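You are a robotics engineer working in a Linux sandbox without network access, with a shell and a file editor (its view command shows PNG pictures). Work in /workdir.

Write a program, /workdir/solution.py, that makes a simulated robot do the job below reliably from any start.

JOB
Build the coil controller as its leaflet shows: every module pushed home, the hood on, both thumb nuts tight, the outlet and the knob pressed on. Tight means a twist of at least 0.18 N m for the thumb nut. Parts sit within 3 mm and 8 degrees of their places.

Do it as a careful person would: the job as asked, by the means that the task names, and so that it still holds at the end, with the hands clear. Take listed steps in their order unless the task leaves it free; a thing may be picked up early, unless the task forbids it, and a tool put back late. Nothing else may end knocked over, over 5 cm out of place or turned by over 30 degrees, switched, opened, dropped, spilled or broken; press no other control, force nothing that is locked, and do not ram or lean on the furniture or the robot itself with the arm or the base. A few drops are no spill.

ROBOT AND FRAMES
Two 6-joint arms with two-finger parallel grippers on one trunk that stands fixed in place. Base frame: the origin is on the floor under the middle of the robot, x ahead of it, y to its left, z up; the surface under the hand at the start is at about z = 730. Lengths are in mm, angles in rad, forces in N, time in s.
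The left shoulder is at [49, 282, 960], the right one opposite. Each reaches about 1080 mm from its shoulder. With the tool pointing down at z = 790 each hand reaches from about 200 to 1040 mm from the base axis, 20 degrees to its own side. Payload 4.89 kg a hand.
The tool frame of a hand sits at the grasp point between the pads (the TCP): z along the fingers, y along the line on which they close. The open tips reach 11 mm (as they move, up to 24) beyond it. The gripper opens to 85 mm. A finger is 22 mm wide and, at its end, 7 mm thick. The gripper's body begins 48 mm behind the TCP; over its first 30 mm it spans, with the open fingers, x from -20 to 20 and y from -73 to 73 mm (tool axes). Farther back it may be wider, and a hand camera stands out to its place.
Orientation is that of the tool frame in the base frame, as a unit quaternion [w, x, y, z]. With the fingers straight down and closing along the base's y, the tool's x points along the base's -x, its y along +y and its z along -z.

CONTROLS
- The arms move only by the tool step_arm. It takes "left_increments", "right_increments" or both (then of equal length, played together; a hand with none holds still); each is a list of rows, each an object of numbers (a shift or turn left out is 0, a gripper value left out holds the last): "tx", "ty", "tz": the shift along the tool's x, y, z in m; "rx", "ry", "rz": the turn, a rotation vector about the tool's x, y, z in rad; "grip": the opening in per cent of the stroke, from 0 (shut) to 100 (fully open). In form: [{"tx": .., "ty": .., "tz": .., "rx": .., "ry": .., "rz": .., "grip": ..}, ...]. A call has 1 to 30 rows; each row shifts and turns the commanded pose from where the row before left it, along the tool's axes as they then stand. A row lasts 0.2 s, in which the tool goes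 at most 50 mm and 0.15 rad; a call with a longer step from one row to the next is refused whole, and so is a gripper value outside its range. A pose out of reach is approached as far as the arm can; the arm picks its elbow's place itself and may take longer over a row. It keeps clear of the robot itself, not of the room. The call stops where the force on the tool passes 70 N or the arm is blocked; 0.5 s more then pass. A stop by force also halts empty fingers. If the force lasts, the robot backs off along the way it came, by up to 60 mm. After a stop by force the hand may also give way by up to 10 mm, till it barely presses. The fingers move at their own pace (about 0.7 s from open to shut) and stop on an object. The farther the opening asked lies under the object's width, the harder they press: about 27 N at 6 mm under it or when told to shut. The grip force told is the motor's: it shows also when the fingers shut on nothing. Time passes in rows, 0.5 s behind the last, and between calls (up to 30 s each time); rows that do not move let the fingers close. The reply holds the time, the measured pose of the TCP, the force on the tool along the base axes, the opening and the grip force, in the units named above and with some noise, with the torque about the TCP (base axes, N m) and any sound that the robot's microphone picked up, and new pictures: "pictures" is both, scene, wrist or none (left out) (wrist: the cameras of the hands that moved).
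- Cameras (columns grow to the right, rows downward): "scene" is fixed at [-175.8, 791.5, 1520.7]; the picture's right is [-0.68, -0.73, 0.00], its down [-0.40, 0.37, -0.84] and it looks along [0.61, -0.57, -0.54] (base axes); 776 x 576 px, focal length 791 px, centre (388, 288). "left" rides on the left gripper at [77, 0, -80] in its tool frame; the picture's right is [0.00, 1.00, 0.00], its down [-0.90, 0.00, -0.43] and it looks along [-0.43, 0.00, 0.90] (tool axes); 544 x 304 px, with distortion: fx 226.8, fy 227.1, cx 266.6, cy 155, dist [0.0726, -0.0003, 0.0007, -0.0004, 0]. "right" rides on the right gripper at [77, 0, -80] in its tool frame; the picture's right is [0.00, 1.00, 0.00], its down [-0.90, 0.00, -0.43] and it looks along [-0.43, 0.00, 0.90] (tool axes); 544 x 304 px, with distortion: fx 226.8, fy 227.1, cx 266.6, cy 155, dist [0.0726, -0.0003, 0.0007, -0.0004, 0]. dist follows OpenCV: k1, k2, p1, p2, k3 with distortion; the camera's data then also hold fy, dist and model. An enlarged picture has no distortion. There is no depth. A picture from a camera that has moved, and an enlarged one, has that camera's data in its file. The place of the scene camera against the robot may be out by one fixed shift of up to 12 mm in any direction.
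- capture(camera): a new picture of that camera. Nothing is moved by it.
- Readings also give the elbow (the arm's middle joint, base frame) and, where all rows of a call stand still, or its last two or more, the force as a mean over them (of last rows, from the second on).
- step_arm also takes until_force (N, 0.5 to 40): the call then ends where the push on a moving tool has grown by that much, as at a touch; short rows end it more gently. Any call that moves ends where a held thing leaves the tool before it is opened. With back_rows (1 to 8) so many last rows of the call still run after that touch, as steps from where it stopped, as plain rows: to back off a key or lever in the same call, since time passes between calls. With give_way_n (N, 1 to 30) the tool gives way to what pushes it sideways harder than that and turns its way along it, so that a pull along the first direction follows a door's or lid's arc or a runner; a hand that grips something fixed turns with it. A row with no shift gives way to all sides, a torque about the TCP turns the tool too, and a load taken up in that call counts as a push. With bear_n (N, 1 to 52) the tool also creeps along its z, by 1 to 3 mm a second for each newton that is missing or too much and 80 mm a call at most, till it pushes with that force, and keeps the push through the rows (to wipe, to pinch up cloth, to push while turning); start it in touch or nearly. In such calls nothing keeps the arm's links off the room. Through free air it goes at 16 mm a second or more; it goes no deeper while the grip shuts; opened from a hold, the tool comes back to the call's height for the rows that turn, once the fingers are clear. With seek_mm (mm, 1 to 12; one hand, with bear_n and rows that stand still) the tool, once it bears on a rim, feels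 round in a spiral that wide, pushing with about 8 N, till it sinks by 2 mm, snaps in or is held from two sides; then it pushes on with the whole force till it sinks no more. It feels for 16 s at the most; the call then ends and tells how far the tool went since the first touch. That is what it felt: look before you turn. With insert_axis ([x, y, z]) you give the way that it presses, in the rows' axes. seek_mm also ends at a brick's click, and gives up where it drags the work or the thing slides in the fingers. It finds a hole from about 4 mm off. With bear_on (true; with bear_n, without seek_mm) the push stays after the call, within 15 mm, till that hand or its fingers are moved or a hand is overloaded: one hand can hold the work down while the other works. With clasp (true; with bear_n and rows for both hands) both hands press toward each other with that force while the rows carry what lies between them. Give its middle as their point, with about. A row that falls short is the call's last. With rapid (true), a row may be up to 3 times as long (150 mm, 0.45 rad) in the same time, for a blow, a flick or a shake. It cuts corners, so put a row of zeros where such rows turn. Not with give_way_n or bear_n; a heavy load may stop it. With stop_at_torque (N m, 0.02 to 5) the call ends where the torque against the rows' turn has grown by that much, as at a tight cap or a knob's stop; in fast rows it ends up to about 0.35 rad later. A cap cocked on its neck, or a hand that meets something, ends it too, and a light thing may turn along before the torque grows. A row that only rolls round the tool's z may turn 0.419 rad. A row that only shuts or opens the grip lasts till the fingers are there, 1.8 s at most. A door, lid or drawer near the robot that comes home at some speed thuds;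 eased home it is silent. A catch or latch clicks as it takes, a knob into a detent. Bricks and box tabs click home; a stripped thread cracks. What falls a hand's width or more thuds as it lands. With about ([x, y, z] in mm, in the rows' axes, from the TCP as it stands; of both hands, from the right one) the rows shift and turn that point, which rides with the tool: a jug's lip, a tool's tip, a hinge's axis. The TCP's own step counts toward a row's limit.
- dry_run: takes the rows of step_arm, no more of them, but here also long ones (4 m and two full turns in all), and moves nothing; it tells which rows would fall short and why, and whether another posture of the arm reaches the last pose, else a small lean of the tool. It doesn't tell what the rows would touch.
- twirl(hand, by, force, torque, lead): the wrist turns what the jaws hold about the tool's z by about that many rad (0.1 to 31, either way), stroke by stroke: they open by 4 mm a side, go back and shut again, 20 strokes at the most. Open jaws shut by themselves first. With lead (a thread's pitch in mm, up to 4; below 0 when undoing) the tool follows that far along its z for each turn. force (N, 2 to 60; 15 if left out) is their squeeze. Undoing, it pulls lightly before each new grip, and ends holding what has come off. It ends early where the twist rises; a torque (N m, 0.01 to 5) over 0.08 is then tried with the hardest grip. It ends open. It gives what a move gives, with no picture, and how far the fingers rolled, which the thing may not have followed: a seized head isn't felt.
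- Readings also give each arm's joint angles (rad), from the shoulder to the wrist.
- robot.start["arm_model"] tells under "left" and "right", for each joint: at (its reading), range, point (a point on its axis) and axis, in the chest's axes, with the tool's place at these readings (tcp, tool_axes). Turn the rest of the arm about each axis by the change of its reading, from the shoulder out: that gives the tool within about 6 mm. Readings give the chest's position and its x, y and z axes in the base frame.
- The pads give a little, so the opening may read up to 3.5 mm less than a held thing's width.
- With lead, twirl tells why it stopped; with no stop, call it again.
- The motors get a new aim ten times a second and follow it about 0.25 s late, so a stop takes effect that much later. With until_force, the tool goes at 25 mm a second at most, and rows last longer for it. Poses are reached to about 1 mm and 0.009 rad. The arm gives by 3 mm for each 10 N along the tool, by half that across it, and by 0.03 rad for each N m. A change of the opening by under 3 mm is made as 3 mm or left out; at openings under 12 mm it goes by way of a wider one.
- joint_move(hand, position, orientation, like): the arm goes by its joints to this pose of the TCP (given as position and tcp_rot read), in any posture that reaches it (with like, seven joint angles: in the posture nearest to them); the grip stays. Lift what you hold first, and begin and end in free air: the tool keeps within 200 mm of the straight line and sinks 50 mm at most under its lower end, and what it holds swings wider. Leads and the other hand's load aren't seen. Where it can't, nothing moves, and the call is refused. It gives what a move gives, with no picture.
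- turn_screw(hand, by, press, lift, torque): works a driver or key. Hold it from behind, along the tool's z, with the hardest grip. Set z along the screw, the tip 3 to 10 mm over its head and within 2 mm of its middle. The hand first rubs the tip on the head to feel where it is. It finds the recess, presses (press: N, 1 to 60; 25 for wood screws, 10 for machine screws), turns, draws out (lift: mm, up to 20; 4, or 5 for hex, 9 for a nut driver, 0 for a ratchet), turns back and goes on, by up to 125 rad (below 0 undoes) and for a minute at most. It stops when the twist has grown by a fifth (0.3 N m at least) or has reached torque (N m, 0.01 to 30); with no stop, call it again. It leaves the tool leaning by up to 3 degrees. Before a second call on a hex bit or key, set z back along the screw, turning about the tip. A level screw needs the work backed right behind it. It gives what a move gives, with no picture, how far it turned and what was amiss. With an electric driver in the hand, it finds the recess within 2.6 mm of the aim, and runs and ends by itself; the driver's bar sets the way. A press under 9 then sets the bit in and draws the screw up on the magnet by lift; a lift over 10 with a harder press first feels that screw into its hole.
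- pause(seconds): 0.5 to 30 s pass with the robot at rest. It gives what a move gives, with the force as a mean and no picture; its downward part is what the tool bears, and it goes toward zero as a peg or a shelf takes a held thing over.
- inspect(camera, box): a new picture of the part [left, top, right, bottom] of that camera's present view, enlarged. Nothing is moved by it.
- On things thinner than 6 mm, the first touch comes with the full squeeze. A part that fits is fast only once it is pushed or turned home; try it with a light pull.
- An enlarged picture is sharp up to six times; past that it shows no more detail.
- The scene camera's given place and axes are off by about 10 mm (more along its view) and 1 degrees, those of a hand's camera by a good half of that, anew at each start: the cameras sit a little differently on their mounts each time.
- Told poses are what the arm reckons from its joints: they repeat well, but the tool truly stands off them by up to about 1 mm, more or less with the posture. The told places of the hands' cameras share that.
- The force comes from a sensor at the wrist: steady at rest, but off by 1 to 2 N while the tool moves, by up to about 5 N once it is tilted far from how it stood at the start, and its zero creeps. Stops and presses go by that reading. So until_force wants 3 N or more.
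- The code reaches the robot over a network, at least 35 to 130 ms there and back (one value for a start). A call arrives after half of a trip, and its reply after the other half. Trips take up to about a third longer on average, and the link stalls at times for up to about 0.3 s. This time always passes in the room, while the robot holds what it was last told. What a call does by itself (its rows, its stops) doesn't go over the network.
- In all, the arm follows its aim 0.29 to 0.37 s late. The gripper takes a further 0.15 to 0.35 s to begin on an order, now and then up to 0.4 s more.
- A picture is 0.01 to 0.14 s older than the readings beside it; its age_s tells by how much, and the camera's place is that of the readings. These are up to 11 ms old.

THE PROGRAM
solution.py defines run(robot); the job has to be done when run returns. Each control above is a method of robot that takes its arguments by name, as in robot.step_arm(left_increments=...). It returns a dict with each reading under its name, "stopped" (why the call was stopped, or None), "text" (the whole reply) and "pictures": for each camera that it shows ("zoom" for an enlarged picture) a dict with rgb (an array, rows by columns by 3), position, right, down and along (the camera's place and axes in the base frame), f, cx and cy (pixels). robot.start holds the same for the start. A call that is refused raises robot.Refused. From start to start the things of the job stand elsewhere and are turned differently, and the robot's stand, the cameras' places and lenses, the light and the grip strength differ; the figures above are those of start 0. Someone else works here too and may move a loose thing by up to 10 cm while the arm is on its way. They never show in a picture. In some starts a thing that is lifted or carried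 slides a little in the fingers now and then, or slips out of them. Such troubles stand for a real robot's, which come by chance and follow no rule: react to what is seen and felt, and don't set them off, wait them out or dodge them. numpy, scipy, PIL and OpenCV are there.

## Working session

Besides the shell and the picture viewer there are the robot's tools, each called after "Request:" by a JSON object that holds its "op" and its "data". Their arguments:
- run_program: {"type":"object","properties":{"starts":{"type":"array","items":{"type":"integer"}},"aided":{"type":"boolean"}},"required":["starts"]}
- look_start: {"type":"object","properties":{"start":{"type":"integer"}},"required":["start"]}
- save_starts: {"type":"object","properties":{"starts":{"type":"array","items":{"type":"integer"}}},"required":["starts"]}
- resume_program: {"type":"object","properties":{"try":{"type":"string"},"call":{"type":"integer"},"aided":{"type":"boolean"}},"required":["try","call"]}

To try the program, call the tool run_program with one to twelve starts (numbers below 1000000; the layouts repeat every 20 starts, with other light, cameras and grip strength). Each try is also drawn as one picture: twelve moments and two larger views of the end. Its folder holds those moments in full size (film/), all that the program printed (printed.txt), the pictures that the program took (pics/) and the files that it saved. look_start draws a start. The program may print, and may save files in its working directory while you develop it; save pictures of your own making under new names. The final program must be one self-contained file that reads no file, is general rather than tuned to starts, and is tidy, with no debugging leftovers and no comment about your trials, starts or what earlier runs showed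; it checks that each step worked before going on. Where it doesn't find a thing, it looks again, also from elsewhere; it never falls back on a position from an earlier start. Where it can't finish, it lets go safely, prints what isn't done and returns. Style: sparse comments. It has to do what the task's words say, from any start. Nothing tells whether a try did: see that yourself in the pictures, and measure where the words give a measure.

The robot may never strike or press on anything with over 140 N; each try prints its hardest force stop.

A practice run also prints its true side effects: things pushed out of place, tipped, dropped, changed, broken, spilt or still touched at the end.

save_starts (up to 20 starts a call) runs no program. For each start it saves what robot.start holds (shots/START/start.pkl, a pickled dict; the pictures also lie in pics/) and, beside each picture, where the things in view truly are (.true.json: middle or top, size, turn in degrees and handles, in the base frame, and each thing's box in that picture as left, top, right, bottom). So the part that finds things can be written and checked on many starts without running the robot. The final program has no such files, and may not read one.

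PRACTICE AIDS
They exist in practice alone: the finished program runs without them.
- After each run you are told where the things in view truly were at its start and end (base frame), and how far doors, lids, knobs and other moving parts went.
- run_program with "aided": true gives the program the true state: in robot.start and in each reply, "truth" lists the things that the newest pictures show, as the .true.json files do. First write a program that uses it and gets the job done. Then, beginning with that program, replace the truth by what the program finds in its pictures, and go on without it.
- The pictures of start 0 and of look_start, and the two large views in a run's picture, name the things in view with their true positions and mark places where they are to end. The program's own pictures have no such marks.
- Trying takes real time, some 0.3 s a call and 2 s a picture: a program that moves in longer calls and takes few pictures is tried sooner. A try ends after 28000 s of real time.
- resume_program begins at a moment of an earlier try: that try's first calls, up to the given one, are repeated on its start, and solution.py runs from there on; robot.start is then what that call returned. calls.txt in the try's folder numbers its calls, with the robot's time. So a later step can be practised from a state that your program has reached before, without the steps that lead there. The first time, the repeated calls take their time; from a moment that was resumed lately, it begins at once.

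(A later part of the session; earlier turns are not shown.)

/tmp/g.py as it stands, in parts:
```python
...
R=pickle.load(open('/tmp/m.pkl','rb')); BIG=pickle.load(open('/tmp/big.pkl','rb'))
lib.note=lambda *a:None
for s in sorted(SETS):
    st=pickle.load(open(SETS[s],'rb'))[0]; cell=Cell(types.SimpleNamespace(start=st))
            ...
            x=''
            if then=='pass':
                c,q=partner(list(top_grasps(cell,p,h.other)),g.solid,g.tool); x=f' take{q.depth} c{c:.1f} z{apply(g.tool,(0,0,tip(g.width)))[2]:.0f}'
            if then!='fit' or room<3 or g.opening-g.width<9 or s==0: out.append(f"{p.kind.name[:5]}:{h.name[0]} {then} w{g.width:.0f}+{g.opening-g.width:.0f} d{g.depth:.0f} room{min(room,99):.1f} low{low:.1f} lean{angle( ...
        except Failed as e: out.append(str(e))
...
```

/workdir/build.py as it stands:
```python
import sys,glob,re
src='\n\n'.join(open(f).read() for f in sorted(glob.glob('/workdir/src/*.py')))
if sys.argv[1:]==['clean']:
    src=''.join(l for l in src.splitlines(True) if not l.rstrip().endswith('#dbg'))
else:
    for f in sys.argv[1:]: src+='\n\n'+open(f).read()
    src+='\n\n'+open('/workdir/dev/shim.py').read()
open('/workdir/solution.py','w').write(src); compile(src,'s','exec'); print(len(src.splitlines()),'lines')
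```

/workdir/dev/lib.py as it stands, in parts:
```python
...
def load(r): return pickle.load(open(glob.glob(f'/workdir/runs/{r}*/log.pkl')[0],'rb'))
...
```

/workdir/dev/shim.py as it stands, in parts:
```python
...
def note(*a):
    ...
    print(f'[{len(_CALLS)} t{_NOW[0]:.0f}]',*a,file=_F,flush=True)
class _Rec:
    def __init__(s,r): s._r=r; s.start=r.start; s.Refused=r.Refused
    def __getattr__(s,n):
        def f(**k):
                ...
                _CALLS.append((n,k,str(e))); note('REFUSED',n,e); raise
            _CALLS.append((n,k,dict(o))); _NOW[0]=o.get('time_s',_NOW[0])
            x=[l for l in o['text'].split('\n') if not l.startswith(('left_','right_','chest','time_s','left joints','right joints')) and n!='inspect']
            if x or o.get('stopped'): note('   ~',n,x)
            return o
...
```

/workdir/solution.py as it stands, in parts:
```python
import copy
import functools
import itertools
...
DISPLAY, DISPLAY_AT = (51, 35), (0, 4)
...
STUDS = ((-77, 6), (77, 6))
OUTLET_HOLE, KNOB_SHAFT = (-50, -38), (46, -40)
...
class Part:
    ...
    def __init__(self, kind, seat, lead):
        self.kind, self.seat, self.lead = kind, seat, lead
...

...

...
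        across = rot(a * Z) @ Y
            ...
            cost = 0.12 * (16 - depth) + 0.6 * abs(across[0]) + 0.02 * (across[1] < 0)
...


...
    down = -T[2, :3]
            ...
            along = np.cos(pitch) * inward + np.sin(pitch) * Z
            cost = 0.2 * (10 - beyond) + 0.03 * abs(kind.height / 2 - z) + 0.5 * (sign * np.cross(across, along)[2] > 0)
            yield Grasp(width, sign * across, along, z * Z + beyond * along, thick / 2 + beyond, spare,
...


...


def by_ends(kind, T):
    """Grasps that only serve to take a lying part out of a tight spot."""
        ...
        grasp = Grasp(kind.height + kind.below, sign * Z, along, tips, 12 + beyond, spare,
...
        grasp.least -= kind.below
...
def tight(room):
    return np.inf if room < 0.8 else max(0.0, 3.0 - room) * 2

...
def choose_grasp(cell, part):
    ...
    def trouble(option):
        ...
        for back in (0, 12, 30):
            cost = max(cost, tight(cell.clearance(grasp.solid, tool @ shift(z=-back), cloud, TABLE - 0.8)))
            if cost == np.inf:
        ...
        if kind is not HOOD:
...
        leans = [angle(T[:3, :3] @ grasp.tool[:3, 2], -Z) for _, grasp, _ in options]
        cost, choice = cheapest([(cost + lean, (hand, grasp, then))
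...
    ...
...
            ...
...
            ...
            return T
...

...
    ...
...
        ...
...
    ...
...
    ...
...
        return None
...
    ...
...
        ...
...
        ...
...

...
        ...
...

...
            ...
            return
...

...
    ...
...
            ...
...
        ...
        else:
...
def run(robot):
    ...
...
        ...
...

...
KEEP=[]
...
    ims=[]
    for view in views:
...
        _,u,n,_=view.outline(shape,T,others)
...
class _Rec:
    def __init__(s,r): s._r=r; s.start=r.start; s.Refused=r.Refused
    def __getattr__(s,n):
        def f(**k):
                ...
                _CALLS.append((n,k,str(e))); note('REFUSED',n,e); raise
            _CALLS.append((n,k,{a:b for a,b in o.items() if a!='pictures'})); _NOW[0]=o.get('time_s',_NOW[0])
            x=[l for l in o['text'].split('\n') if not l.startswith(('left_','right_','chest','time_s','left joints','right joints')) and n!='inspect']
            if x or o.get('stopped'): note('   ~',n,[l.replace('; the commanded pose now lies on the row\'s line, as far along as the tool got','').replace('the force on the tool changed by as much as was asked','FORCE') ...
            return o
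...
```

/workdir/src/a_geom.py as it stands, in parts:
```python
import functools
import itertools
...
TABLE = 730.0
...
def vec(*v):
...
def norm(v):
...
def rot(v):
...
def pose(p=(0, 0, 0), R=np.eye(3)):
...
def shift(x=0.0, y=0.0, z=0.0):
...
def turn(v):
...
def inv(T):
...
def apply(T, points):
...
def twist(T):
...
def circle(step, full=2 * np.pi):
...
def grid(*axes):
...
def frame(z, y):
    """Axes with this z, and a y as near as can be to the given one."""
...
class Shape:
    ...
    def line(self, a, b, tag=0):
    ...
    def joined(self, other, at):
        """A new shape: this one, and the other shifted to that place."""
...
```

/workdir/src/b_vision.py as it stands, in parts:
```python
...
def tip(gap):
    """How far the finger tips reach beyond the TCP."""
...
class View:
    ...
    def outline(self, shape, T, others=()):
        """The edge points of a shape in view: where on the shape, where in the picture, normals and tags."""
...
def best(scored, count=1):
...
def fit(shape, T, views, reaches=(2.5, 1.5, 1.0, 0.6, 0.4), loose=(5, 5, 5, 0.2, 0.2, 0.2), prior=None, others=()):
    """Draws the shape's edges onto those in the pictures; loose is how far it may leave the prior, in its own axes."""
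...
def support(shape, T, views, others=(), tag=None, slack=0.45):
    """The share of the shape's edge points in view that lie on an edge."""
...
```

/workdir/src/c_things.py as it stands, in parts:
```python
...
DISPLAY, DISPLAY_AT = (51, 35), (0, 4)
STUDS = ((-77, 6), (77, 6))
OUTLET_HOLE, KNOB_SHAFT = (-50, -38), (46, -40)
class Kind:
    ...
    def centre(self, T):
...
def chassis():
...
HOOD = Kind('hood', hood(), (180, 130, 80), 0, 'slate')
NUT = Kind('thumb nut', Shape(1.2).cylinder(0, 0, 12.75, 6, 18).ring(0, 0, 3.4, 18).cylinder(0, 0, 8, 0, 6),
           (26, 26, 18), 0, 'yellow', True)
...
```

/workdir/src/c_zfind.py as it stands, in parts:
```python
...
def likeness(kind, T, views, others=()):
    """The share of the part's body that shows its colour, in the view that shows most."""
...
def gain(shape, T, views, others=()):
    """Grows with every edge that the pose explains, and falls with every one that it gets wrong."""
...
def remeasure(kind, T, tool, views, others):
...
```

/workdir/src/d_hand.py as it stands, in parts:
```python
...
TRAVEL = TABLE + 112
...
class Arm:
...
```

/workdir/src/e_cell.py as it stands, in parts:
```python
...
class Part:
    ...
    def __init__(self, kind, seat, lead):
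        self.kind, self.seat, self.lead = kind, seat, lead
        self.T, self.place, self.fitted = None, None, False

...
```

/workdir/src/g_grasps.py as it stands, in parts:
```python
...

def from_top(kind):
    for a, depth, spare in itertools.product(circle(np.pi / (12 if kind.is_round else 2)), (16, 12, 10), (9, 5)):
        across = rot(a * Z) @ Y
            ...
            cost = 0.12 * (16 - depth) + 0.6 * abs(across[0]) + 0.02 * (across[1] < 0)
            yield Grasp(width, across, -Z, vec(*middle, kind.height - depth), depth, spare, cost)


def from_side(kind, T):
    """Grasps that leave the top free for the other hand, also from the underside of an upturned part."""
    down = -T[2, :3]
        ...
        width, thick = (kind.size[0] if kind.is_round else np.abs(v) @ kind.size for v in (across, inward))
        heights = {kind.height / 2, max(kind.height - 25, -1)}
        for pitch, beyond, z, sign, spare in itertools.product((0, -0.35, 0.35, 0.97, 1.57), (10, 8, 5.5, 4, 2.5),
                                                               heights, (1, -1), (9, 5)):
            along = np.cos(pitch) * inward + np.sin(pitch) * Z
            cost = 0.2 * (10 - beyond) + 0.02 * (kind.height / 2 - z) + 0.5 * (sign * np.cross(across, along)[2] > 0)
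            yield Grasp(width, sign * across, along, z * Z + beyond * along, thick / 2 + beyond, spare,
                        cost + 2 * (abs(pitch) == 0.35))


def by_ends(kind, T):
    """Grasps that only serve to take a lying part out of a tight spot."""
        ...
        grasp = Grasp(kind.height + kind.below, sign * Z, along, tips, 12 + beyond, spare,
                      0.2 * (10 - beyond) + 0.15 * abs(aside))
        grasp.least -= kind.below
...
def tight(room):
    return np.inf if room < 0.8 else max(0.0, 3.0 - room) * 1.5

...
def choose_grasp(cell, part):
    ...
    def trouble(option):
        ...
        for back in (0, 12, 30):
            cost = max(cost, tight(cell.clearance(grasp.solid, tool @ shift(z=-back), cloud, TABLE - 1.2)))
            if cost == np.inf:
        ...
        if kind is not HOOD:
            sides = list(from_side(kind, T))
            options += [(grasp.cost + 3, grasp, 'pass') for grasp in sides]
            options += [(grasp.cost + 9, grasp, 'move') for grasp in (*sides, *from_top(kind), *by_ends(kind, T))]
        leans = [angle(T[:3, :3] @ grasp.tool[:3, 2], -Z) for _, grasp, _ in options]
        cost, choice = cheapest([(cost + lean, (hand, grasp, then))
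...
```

View /tmp/a.png

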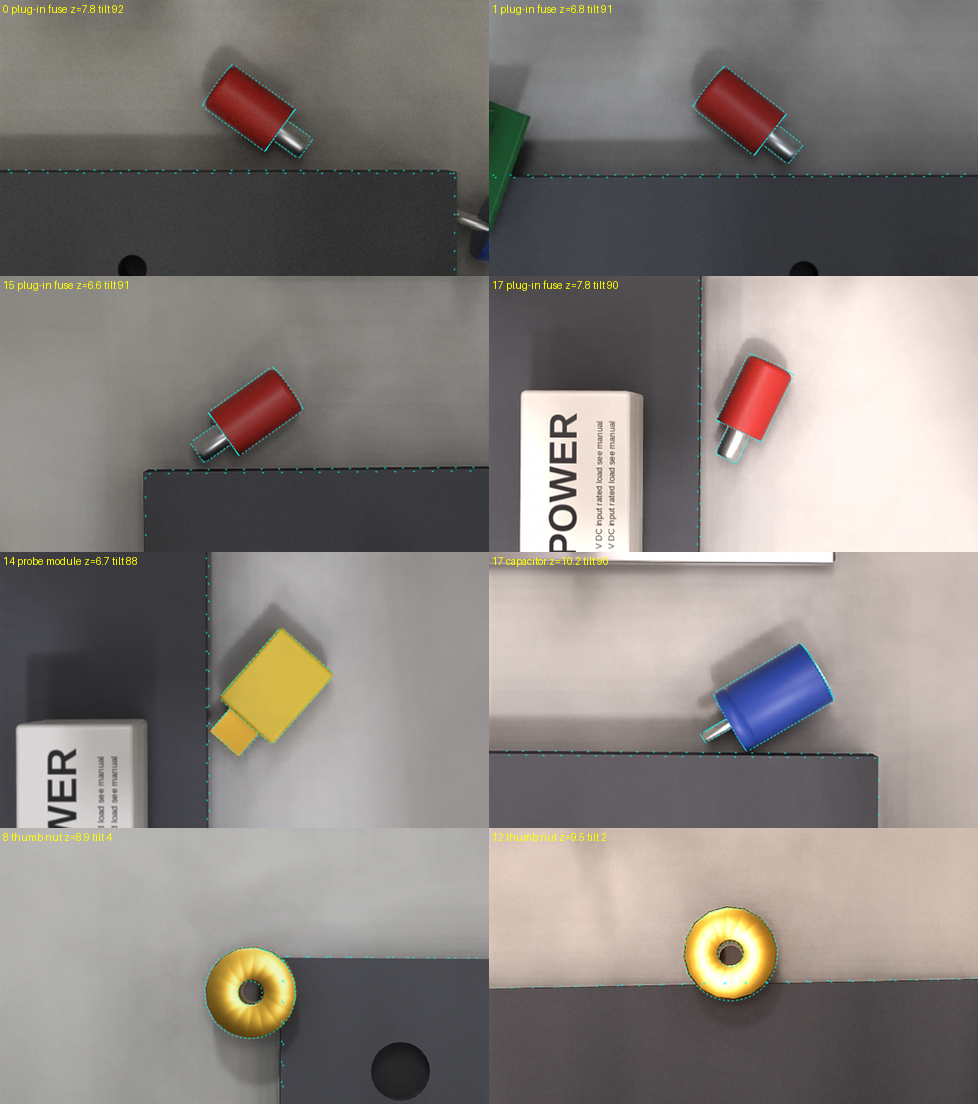

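```bash
cd /workdir && python3 - <<'E'
p='src/g_grasps.py'; s=open(p).read()
s=s.replace('''def from_top(kind):
    for a, depth, spare in itertools.product(circle(np.pi / (12 if kind.is_round else 2)), (16, 12, 10), (9, 5)):''','''def from_top(kind, asides=(0,)):
    turns = circle(np.pi / (12 if kind.is_round else 2))
    for a, depth, aside, spare in itertools.product(turns, (16, 12, 10), asides, (9, 5)):''')
s=s.replace('''            yield Grasp(width, across, -Z, vec(*middle, kind.height - depth), depth, spare, cost)''','''            tips = vec(*middle, kind.height - depth) + aside * np.cross(across, Z)
            yield Grasp(width, across, -Z, tips, depth, spare, cost + 0.1 * abs(aside))''')
s=s.replace('''def from_side(kind, T):
    """Grasps that leave the top free for the other hand, also from the underside of an upturned part."""''','''def from_side(kind, T, heights):
    """Grasps of a lying or upturned part, with the middle of the pads at these heights on it."""''')
s=s.replace("        heights = {kind.height / 2, max(kind.height - 25, -1)}\n","")
s=s.replace("0.02 * (kind.height / 2 - z)","0.03 * abs(kind.height / 2 - z)")
s=s.replace("max(0.0, 3.0 - room) * 1.5","max(0.0, 3.0 - room) * 2")
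s=s.replace('''            sides = list(from_side(kind, T))
            options += [(grasp.cost + 3, grasp, 'pass') for grasp in sides]
            options += [(grasp.cost + 9, grasp, 'move') for grasp in (*sides, *from_top(kind), *by_ends(kind, T))]
''','''            low, middle = max(kind.height - 25, -1), kind.height / 2
            options += [(grasp.cost + 3, grasp, 'pass') for grasp in from_side(kind, T, (low, middle))]
            options += [(grasp.cost + 8 + 3 * part.moves, grasp, 'move') for grasp in (
                *from_side(kind, T, (-2, middle, kind.height - 3, kind.height + 3)), *from_top(kind, (0, -5, 5)),
                *by_ends(kind, T))]
''')
s=s.replace("0.2 * (10 - beyond) + 0.15 * abs(aside))","1 + 0.2 * (10 - beyond) + 0.15 * abs(aside))")
open(p,'w').write(s)
p='src/e_cell.py'; s=open(p).read()
s=s.replace("self.T, self.place, self.fitted = None, None, False","self.T, self.place, self.fitted, self.moves = None, None, False, 0")
open(p,'w').write(s)
E
sed -i "s/if then!='fit' or room<3 or g.opening-g.width<9 or s==0:/if then=='move' or room<2 or g.opening-g.width<9 or angle(tool[:3,2],-Z)>.15:/; s/if then=='pass':/if then!='fit': x=f' z{apply(g.tool,(0,0,tip(g.width)))[2]:.0f}'\n            if then=='pass':/" /tmp/g.py; python3 /tmp/g.py
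```

```text
0 17.6 fuse:l move w15+5 d13 room1.6 low1.6 lean0.03 z25 | capac:l move w20+9 d18 room4.1 low1.6 lean0.01 z15
1 18.4 the fingers find no room at the fuse | contr:l move w42+9 d16 room5.4 low2.7 lean0.49 z12 | thumb:r fit w26+9 d10 room1.9 low10.9 lean0.02
2 13.7 fuse:l pass w15+5 d10 room1.2 low0.3 lean0.30 take10 c2.7 z-1
3 9.6 fuse:l move w31+9 d18 room4.9 low1.7 lean0.00 z7 | capac:l move w39+9 d18 room5.4 low3.1 lean0.04 z11
5 10.2 power:l pass w48+5 d16 room2.5 low11.2 lean0.13 take16 c0.0 z16 | thumb:r fit w26+9 d10 room1.0 low7.4 lean0.06
6 8.1 relay:l move w26+9 d20 room10.8 low3.1 lean0.01 z27 | fuse:l move w31+5 d18 room1.9 low0.8 lean0.03 z7
8 9.0 heat :l move w34+9 d23 room13.7 low3.3 lean0.01 z29 | fuse:l move w31+9 d16 room5.5 low3.0 lean0.01 z7 | thumb:r move w26+9 d10 room2.5 low6.6 lean0.07 z8
9 12.5 contr:l pass w46+9 d8 room1.7 low2.2 lean0.83 take10 c0.7 z16
12 13.2 fuse:l move w31+9 d14 room3.2 low2.7 lean0.03 z7 | probe:l move w35+9 d18 room4.1 low1.7 lean0.06 z8 | thumb:r move w26+9 d12 room1.5 low5.6 lean0.04 z6
14 20.4 probe:l move w20+5 d12 room2.9 low2.6 lean0.04 z29 | contr:l move w46+9 d8 room2.7 low7.5 lean0.21 z-1 | thumb:r fit w26+9 d10 room1.9 low10.9 lean0.03
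15 15.3 the fingers find no room at the fuse
16 10.5 
17 14.9 fuse:l move w15+5 d10 room1.9 low0.3 lean0.30 z25 | probe:l move w35+9 d16 room3.2 low2.8 lean0.03 z8 | capac:l move w20+5 d12 room1.1 low4.2 lean0.35 z32 | thumb:r fit w26+9 d10 room1.9 low10.8 lean0.02
19 7.5 relay:l move w26+9 d20 room6.2 low1.6 lean0.20 z27 | heat :l move w41+9 d20 room3.2 low5.9 lean0.00 z12 | thumb:r fit w26+9 d10 room1.8 low10.8 lean0.01
```

```bash
cd /workdir && python3 - <<'E'
p='src/g_grasps.py'; s=open(p).read()
s=s.replace('''def by_ends(''','''def askew(kind, T):
    """Grasps across one end of a lying part that turn it a little as they shut."""
    for grasp in from_side(kind, T, (-2, kind.height + 1, kind.height + 4)):
        if grasp.opening > grasp.width + 6:
            for a in (-0.5, -0.28, 0.28, 0.5):
                skewed = copy.copy(grasp)
                grip = apply(grasp.tool, tip(grasp.width) * Z)
                end = np.clip(grip[2], 4, kind.height - 4) * Z
                skewed.tool = shift(*end) @ turn(a * grasp.tool[:3, 2]) @ shift(*-end) @ grasp.tool
                skewed.cost += 1 + 4 * abs(a)
                yield skewed


def by_ends(''')
s=s.replace("                *by_ends(kind, T))]","                *by_ends(kind, T), *askew(kind, T))]")
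open(p,'w').write(s)
p='src/a_geom.py'; s=open(p).read()
s=s.replace("import functools","import copy\nimport functools")
open(p,'w').write(s)
E
sed -i 's/for s in sorted(SETS):/for s in map(int,sys.argv[1:]):/' /tmp/g.py; sed -i "s/lib.note=lambda \*a:None/lib.note=lambda *a:(print(a[1],a[4],twist(a[5])) if a[3]=='move' else 0)/" /tmp/g.py; python3 /tmp/g.py 0 1 15 17 2
```

```text
fuse 11.797744067962121 [-5.181 19.649 25.688  1.235  1.083 -0.888]
capacitor 9.379538422387999 [-15.929   0.21   15.      2.215  -0.015   2.215]
0 21.0 fuse:l move w15+9 d12 room4.4 low3.0 lean0.03 z26 | capac:l move w20+9 d18 room4.1 low1.6 lean0.01 z15
fuse 12.58527429911991 [ 1.666 20.273 22.388  1.506  0.7   -0.986]
control card 10.686666389905202 [ 0.    17.953 12.     0.     2.221 -2.221]
1 15.1 fuse:l move w15+9 d12 room4.7 low2.0 lean0.03 z22 | contr:l move w42+9 d16 room5.4 low2.7 lean0.49 z12 | thumb:r fit w26+9 d10 room1.9 low10.9 lean0.02
fuse 11.851806259377023 [ 6.196 19.353 25.688  1.233  1.335 -1.554]
15 11.4 fuse:l move w15+9 d12 room3.0 low1.9 lean0.02 z26
fuse 13.844856862513543 [-8.303 20.049 25.     0.915  1.37  -0.915]
probe module 10.234182435992475 [ 0.    18.8    8.5    1.571  0.     0.   ]
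capacitor 11.884669639448752 [-15.961   2.19   30.388  -0.402   1.532  -0.382]
17 16.9 fuse:l move w15+5 d10 room1.9 low0.3 lean0.30 z25 | probe:l move w35+9 d16 room3.2 low2.8 lean0.03 z8 | capac:l move w20+9 d18 room3.6 low2.2 lean0.00 z30 | thumb:r fit w26+9 d10 room1.9 low10.8 lean0.02
2 15.1 fuse:l pass w15+5 d10 room1.2 low0.3 lean0.30 take10 c2.7 z-1
```

```bash
cd /workdir && python3 - <<'E'
p='src/g_grasps.py'; s=open(p).read()
s=s.replace("TABLE - 1.2","TABLE - 0.8").replace("cost + 2 * (abs(pitch) == 0.35))","cost + 2 * (abs(pitch) == 0.35) + 2 * (beyond < 3 and thick < 21))")
open(p,'w').write(s)
E
cat > src/h_job.py <<'E'
# ---------------------------------------------------------------- handling parts

def pick(cell, part, hand, grasp):
    kind = part.kind
    hand.travel(part.T @ grasp.tool @ shift(z=-50), grasp.opening)
    view, others = hand.shoot(part.place, 2 * kind.size[0] + 60), cell.near(part.place, part)
    T = fit(kind.shape, part.T, [view], (2, 1.2, 0.7, 0.5), (1, 1, 1, 0.01, 0.01, 0.01), others=others)
    moved, part.T = norm((T - part.T)[:3, 3]), None
    keep(f'pick {kind.name}', [view], kind.shape, T, others)  #dbg
    note('pick', kind.name, moved, support(kind.shape, T, [view], others), likeness(kind, T, [view], others))  #dbg
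    if moved > 3 or not is_there(kind, T, [view], others):
        raise Failed(f'the {kind.name} is no longer where it was')
    goal = T @ grasp.tool
    if not hand.feel(goal, 5):
        note('touched', twist(inv(goal) @ hand.T))  #dbg
        if hand.miss(goal) > 3:
            hand.play([goal @ shift(z=-50)], step=15)
            raise Failed(f'the fingers met something at the {kind.name}')
        hand.play([hand.T @ shift(z=-1)], still=1)
    hand.take(part, T, grasp)
    note('took', hand.gap, twist(inv(goal) @ hand.T))  #dbg
    hand.held, part.origin = inv(grasp.tool), goal
    hand.play([shift(z=20) @ hand.T], step=7)


def put_down(cell, hand):
    """Sets the load on a free spot of the table; the hood goes back to where it came from."""
    part = hand.load
    if part.kind is HOOD:
        goal = part.origin
    else:
        goal = pose(R=rot(attitude(hand.T[:3, :3])[1] * Z) @ DOWN)
        goal = shift(z=TABLE + 0.5 - apply(goal, hand.points('corners'))[:, 2].min()) @ goal
        cloud = cell.cloud()[::5, :2]
        spots = grid(np.arange(400, cell.chassis[0, 3] + 61, 20), hand.T[1, 3] + np.arange(-240, 241, 20))
        spots = spots[(hand.side * spots[:, 1] > -80) & (np.abs(spots[:, 1]) < 560)]
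        room = np.array([np.linalg.norm(cloud - p, axis=1).min() for p in spots])
        score = np.minimum(room, 85) - 0.1 * np.linalg.norm(spots - hand.T[:2, 3], axis=1)
        goal = shift(*spots[np.argmax(score)]) @ goal
    hand.travel(shift(z=14) @ goal)
    hand.feel(shift(z=-0.5) @ goal, 4, 3)
    part.place, part.moves = part.kind.centre(hand.T @ hand.held), part.moves + 1
    hand.let_go()


def sight(cell, hand, views, others=()):
    """Measures how the load sits in the hand."""
    kind = hand.load.kind
    T = remeasure(kind, hand.T @ hand.held, hand.T, views, others)
    keep(f'sight {kind.name}', views, kind.shape, T, others)  #dbg
    note('sight', kind.name, twist(inv(hand.T) @ T @ inv(hand.held)), np.array([support(kind.shape, T, [v], others) for v in views]))  #dbg
    if support(kind.shape, T, views, others) < 0.35:
        raise Failed(f'the {kind.name} does not sit in the fingers as it should')
    hand.held = inv(hand.T) @ T


def meeting(cell, giver, theirs):
    """A pose of the load in front of the robot at which the other hand reaches it, too."""
    mine, cloud = inv(giver.held), cell.cloud()
    local = frame(mine[:3, 2] + theirs[:3, 2] - 0.02 * mine[:3, 0], mine[:3, 2] - theirs[:3, 2])
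    for up, yaw, x in itertools.product((15, 70, 130), (0, 0.4, -0.4, 0.8, -0.8), (450, 540, 390)):
        T = pose((x, 0, TRAVEL + up), frame(-Z, rot(yaw * Z) @ (-giver.side * Y)) @ local.T)
        T = T @ shift(*-giver.load.kind.middle)
        tools = ((giver, T @ mine), (giver.other, T @ theirs), (giver.other, T @ theirs @ shift(z=-80)))
        if all(hand.arm.reaches(tool) and hand.clearance(tool, cloud) > 22 for hand, tool in tools):
            return T
    raise Failed('the hands cannot meet')


def hand_over(cell, giver):
    part, taker = giver.load, giver.other
    options = list(top_grasps(cell, part, taker))

    def choose(options):
        grasp = partner(options, giver.solid, inv(giver.held))[1]
        if grasp is None:
            raise Failed(f'the {part.kind.name} leaves no room for the other hand')
        return grasp

    grasp = choose(options)
    T = meeting(cell, giver, grasp.tool)
    giver.travel(T @ inv(giver.held))
    taker.travel(T @ grasp.tool @ shift(z=-60), 50, beside=True)
    views = [hand.shoot(part.kind.centre(T), 110) for hand in (giver, taker)]
    views[0].blockers, views[1].blockers = [(taker.solid, taker.T)], [(giver.solid, giver.T)]
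    sight(cell, giver, views)
    T = giver.T @ giver.held
    grasp = choose([(cost + norm(twist(inv(taker.T) @ T @ g.tool)[3:]), g) for cost, g in options])
    goal = T @ grasp.tool
    taker.play([goal @ shift(z=-60), goal @ shift(z=-grasp.depth - 8)], step=15, grip=grasp.opening, still=2)
    if not taker.feel(goal, 4, 3):
        note('touched', twist(inv(goal) @ taker.T))  #dbg
        if taker.miss(goal) > grasp.depth - 7:
            taker.play([goal @ shift(z=-60)], step=15)
            raise Failed('the hands got in each other\'s way')
    taker.take(part, T, grasp)
    note('taken over', taker.gap, grasp.depth, twist(inv(goal) @ taker.T), taker.force)  #dbg
    giver.let_go()
    giver.play([shift(y=70 * giver.side, z=30) @ giver.T], step=30)


# ---------------------------------------------------------------- fitting parts

def watch(cell, hand, part):
    """Views of the part's seat from this hand and from the other, both tied to the chassis."""
    watcher, big = hand.other, part.kind is HOOD
    place = part.kind.centre(hand.T @ hand.held) if hand.load else part.kind.centre(cell.seat(part))
    place = place - (20 if big else 8) * Z
    views = [hand.shoot(place, 330 if big else 150),
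             watcher.look(place, 340 if big else 150, 380 if big else 320, 1.05, 2.4 * watcher.side, beside=True)]
    views[0].blockers, views[1].blockers = [(watcher.solid, watcher.T)], [(hand.solid, hand.T)]
    own = (part.kind.shape, hand.T @ hand.held if hand.load else cell.seat(part))
    if not anchor(cell, views, [own]):
        keep('lost anchor', views, cell.assembly, cell.chassis, [own])  #dbg
        return None
    return views


def above(cell, hand, height):
    """The tool's pose that holds the load so high over its seat."""
    part = hand.load
    spin = best_seat(cell, part, hand, inv(hand.held), hand.width)[1]
    if spin is None:
        raise Failed(f'the {part.kind.name} cannot be fitted as it is held')
    return cell.seat(part) @ shift(z=height) @ spin @ inv(hand.held)


def line_up(cell, hand):
    """Brings the load to just above where it begins to engage."""
    part, height = hand.load, 24
    for _ in range(6):
        goal = above(cell, hand, part.lead + height)
        if hand.miss(goal) > 45:
            hand.travel(goal)
        elif not hand.feel(goal, 6):
            raise Failed(f'the {part.kind.name} met something above its seat')
        views = watch(cell, hand, part)
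        if views is None:
            hand.play([shift(z=40) @ hand.raised(hand.T)], step=20)
            find_chassis(cell, hand.other)
            height = 24
            continue
        sight(cell, hand, views, [(cell.assembly, cell.chassis)])
        goal = above(cell, hand, part.lead + height)
        if height < 24 and hand.miss(goal) < 2.5:
            hand.settle(goal, 0.4)
            return
        if hand.miss(goal) > 3 and hand.miss(goal) < 45:
            hand.feel(goal, 6)
        height = 4 if hand.miss(goal) < 45 else 24
    raise Failed(f'the {part.kind.name} could not be lined up')


def press(cell, hand):
    """Pushes the load home, feeling for the way in if it does not go at once."""
    part = hand.load
    for attempt in range(3):
        line_up(cell, hand)
        home = above(cell, hand, 0)
        cell.heard = ''
        hand.feel(home, 4, 2)
        note('contact', twist(inv(home) @ hand.T))  #dbg
        for force in (14, 26, 38):
            seek = {'seek_mm': 3} if attempt and force == 14 else {}
            hand.play([], still=10, bear_n=force, insert_axis=[float(v) for v in -hand.T[2, :3]], **seek)
            left = (hand.T - home)[2, 3]
            note('bear', force, twist(inv(home) @ hand.T), hand.force)  #dbg
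            if 'snap' in cell.heard or left < 1 and force > 20:
                return
            if left > part.lead - 2 and force > 20:
                break
        if left < 2:
            return
        hand.play([above(cell, hand, part.lead + 6)], step=5, still=1)
    raise Failed(f'the {part.kind.name} does not go in')


def screw(cell, hand):
    line_up(cell, hand)
    home = above(cell, hand, 0)
    hand.feel(home, 4, 2)
    note('contact', twist(inv(home) @ hand.T))  #dbg
    hand.load = None
    for _ in range(8):
        reply = cell.call('twirl', hand=hand.name, by=20, force=15, torque=TIGHT, lead=PITCH)
        note('twirl', twist(inv(home) @ hand.T), hand.gap, reply.get('stopped'))  #dbg
        if 'twist' in reply['text']:
            return
    raise Failed('the thumb nut does not tighten')


def is_home(cell, part, hand):
    """Looks at the part that the hand has just let go of."""
    kind = part.kind
    views = watch(cell, hand, part)
    if views is None:
        find_chassis(cell, hand.other)
        return False
    others = [(cell.assembly, cell.chassis)]
    found = []
    for z in (0, 3, 6, part.lead):
        T = fit(kind.shape, cell.seat(part) @ shift(z=z), views, (2, 1.5, 1, 0.6), (2, 2, 3, 0.05, 0.05, 0.05), others=others)
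        found.append((gain(kind.shape, T, views, others), T))
    T = best(found)[0][1]
    keep(f'home {kind.name}', views, kind.shape, T, others)  #dbg
    note('home', kind.name, twist(inv(cell.seat(part)) @ T), np.array([support(kind.shape, T, [v], others) for v in views]))  #dbg
    return support(kind.shape, T, views, others) > 0.38 and is_seated(cell, part, T)


def is_seated(cell, part, T):
    d = inv(cell.seat(part)) @ T
    return norm(d[:2, 3]) < 2.5 and d[2, 3] < 1.8 and d[2, 2] > 0.997


def attempt(cell, part):
    """One go at a part; tells whether it is in its place after it."""
    if part.T is None:
        find(cell, part)
    if part.kind is not NUT and is_seated(cell, part, part.T):
        return True
    hand, grasp, then = choose_grasp(cell, part)
    pick(cell, part, hand, grasp)
    if then == 'move':
        put_down(cell, hand)
        return False
    if then == 'pass':
        hand_over(cell, hand)
        hand = hand.other
    (screw if part.kind is NUT else press)(cell, hand)
    part.place = part.kind.centre(cell.seat(part))
    hand.let_go(hand.width + 8)
    return is_home(cell, part, hand)


def free_hands(cell):
    for hand in cell.hands:
        if not hand.load:
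            hand.play([hand.raised(hand.T)], step=20)
    for hand in cell.hands:
        if hand.load:
            put_down(cell, hand)


def build(cell):
    for part in cell.parts:
        for _ in range(9):
            try:
                free_hands(cell)
                part.fitted = attempt(cell, part)
            except Lost:
                raise
            except Failed as trouble:
                print(f'Trying again: {trouble}.')
                note('TROUBLE', trouble)  #dbg
                part.T = None
            if part.fitted:
                break
        else:
            raise Failed(f'the {part.kind.name} could not be fitted')
        note('FITTED', part.kind.name)  #dbg
        part.T, cell.assembly = None, cell.assembly.joined(part.kind.shape, part.seat)


def run(robot):
    cell = Cell(robot)
    try:
        take_stock(cell, get_bearings(cell))
        build(cell)
    except Failed as trouble:
        print(f'Stopped: {trouble}.')
    for step in (functools.partial(free_hands, cell), cell.left.park, cell.right.park):
        try:
            step()
        except Failed as trouble:
            print(f'While clearing away: {trouble}.')
    left = [part.kind.name for part in cell.parts if not part.fitted]
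    print('Not done: ' + ', '.join(left) + '.' if left else 'The coil controller is built.')
E
python3 - <<'E'
p='/workdir/src/c_things.py'; s=open(p).read()
s=s.replace("STUDS = ((-77","PITCH, TIGHT = 1.0, 0.3\nSTUDS = ((-77")
open(p,'w').write(s)
p='/workdir/src/e_cell.py'; s=open(p).read()
s=s.replace("self.T, self.place, self.fitted, self.moves = None, None, False, 0","self.T, self.place, self.origin, self.fitted, self.moves = None, None, None, False, 0")
open(p,'w').write(s)
p='/workdir/dev/shim.py'; s=open(p).read()
s=s.replace("class _Rec:",'''KEEP=[]
def keep(tag,views,shape,T,others):
    ims=[]
    for view in views:
        im=(255*(view.rgb/255.)**.7).astype(np.uint8)
        _,u,n,_=view.outline(shape,T,others)
        f=lambda x,y:(int(x*16),int(y*16))
        for (x,y),(a,b) in zip(u,n): cv2.line(im,f(x-b*.6,y+a*.6),f(x+b*.6,y-a*.6),(0,255,255),1,cv2.LINE_AA,4)
        ims.append(cv2.resize(im,(544,304)))
    cv2.imwrite(f'k{len(_CALLS):04d}_{tag.replace(" ","_")}.jpg',np.hstack(ims)[...,::-1])
    KEEP.append((len(_CALLS),tag,T,[(v.hand.name,cv2.imencode('.png',v.rgb)[1],v.focal,v.centre,v.placed,v.hand.mount,v.hand.balance,v.hand.gap,v.hand.T) for v in views]))
class _Rec:''')
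s=s.replace("_CALLS.append((n,k,dict(o)))","_CALLS.append((n,k,{a:b for a,b in o.items() if a!='pictures'}))")
s=s.replace("if x or o.get('stopped'): note('   ~',n,x)","if x or o.get('stopped'): note('   ~',n,[l.replace('; the commanded pose now lies on the row\\'s line, as far along as the tool got','').replace('the force on the tool changed by as much as was asked','FORCE') for l in x])")
open(p,'w').write(s)
E
python3 build.py
```

```text
1755 lines
```

Request:
{"op": "run_program", "data": {"starts": [4,18]}}

```text
start 4: the program ran to its end; ended at 1720 s after 719 calls; force stops 0; side effects: none; picture: runs/010_start4/film.png
truly, at the start (base frame, mm): controller hood middle [726.0, -270.0, 778.0], turned -5.0 degrees; power module middle [608.0, 375.0, 757.0], turned -90.0 degrees; heat sink middle [543.0, 230.0, 743.0], turned -88.0 degrees; relay middle [728.0, 305.0, 756.0], turned -90.0 degrees; capacitor middle [668.0, 385.0, 756.0], turned -90.0 degrees; control card middle [787.0, 261.0, 736.0], turned -89.0 degrees; probe module middle [727.0, 211.0, 737.0], turned 70.0 degrees; plug-in fuse middle [672.0, 435.0, 737.0], turned 10.0 degrees; thumb nut middle [589.0, -128.0, 743.0], turned 89.0 degrees; thumb nut middle [588.0, -174.0, 743.0], turned 89.0 degrees; coil outlet middle [587.0, -222.0, 745.0], turned -91.0 degrees; heat knob middle [586.0, -270.0, 744.0], turned -91.0 degrees; hood mat middle [672.0, -202.0, 734.0], turned -91.0 degrees; module block middle [668.0, 325.0, 738.0], turned -90.0 degrees; controller chassis middle [658.0, 80.0, 770.0], turned -90.0 degrees; teal t-shirt middle [701.0, -482.0, 774.0], its own corners (two of the hem, then the upper outer ends) [[693.0, -388.0, 733.0], [720.0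, -492.0, 732.0], [572.0, -401.0, 742.0], [760.0, -413.0, 731.0]], the middle of its top edge [669.0, -592.0, 734.0], 12% lying open
truly, at the end (base frame, mm): controller hood middle [657.0, 80.0, 779.0], turned -89.0 degrees; power module middle [689.0, 122.0, 763.0], turned -89.0 degrees; heat sink middle [689.0, 72.0, 764.0], turned 91.0 degrees; relay middle [690.0, 34.0, 763.0], turned -89.0 degrees; capacitor middle [625.0, 133.0, 763.0], turned -89.0 degrees; control card middle [626.0, 92.0, 764.0], turned -89.0 degrees; probe module middle [627.0, 51.0, 761.0], turned -90.0 degrees; plug-in fuse middle [627.0, 23.0, 759.0], turned 172.0 degrees; thumb nut middle [664.0, 3.0, 808.0], turned 174.0 degrees; thumb nut middle [661.0, 157.0, 808.0], turned -118.0 degrees; coil outlet middle [618.0, 129.0, 801.0], turned 89.0 degrees; heat knob middle [618.0, 33.0, 809.0], turned 165.0 degrees; module block middle [667.0, 325.0, 738.0], turned -90.0 degrees; teal t-shirt middle [701.0, -482.0, 774.0], its own corners (two of the hem, then the upper outer ends) [[693.0, -388.0, 733.0], [720.0, -492.0, 732.0], [572.0, -401.0, 742.0], [760.0, -413.0, 731.0]], the middle of its top edge [669.0, -592.0, 734.0], 12% lying open; hood mat middle [672.0, -202.0, 734.0], turned -91.0 degrees
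Trying again: the heat sink slipped out of the left hand.
Trying again: the fuse leaves no room for the other hand.
Trying again: the fuse slipped out of the right hand.
Trying again: the fuse slipped out of the left hand.
Trying again: the chassis is not to be seen.
Trying again: the knob slipped out of the right hand.
The coil controller is built.

start 18: the program ran to its end; ended at 1720 s after 878 calls; force stops 0; side effects: none; picture: runs/010_start18/film.png
truly, at the start (base frame, mm): controller hood middle [686.0, -303.0, 778.0], turned 176.0 degrees; power module middle [558.0, 325.0, 757.0], turned -90.0 degrees; heat sink middle [618.0, 267.0, 757.0], turned -90.0 degrees; relay middle [678.0, 255.0, 756.0], turned -90.0 degrees; capacitor middle [618.0, 335.0, 756.0], turned -90.0 degrees; control card middle [678.0, 325.0, 758.0], turned -90.0 degrees; probe module middle [487.0, 234.0, 737.0], turned 143.0 degrees; plug-in fuse middle [618.0, 207.0, 752.0], turned -90.0 degrees; thumb nut middle [537.0, -163.0, 743.0], turned 87.0 degrees; thumb nut middle [534.0, -209.0, 743.0], turned 87.0 degrees; coil outlet middle [532.0, -256.0, 745.0], turned -93.0 degrees; heat knob middle [529.0, -304.0, 744.0], turned -93.0 degrees; hood mat middle [618.0, -239.0, 734.0], turned -93.0 degrees; module block middle [618.0, 275.0, 738.0], turned -90.0 degrees; controller chassis middle [608.0, 30.0, 770.0], turned -90.0 degrees; controller leaflet middle [871.0, 66.0, 863.0], turned -90.0 degrees
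truly, at the end (base frame, mm): controller hood middle [682.0, -305.0, 778.0], turned 177.0 degrees; power module middle [641.0, 72.0, 763.0], turned -90.0 degrees; heat sink middle [641.0, 22.0, 764.0], turned 89.0 degrees; relay middle [641.0, -17.0, 762.0], turned -90.0 degrees; capacitor middle [578.0, 84.0, 763.0], turned -90.0 degrees; control card middle [578.0, 42.0, 764.0], turned 89.0 degrees; probe module middle [578.0, 1.0, 761.0], turned -93.0 degrees; plug-in fuse middle [578.0, -26.0, 759.0], turned 89.0 degrees; thumb nut middle [537.0, -163.0, 743.0], turned 87.0 degrees; thumb nut middle [534.0, -209.0, 743.0], turned 87.0 degrees; coil outlet middle [532.0, -256.0, 745.0], turned -93.0 degrees; heat knob middle [529.0, -304.0, 744.0], turned -93.0 degrees; module block middle [618.0, 275.0, 738.0], turned -90.0 degrees; teal t-shirt middle [651.0, -532.0, 774.0], its own corners (two of the hem, then the upper outer ends) [[643.0, -438.0, 733.0], [670.0, -542.0, 732.0], [522.0, -451.0, 742.0], [710.0, -463.0, 731.0]], the middle of its top edge [619.0, -642.0, 734.0], 12% lying open; hood mat middle [618.0, -239.0, 734.0], turned -93.0 degrees
Trying again: the hood could not be lined up.
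Trying again: the hood could not be lined up.
Trying again: the hood could not be lined up.
Trying again: the hood could not be lined up.
Trying again: the hood could not be lined up.
Trying again: the hood could not be lined up.
Trying again: the hood could not be lined up.
Trying again: the hood could not be lined up.
Trying again: the hood could not be lined up.
Stopped: the hood could not be fitted.
Not done: hood, thumb nut, thumb nut, outlet, knob.
```

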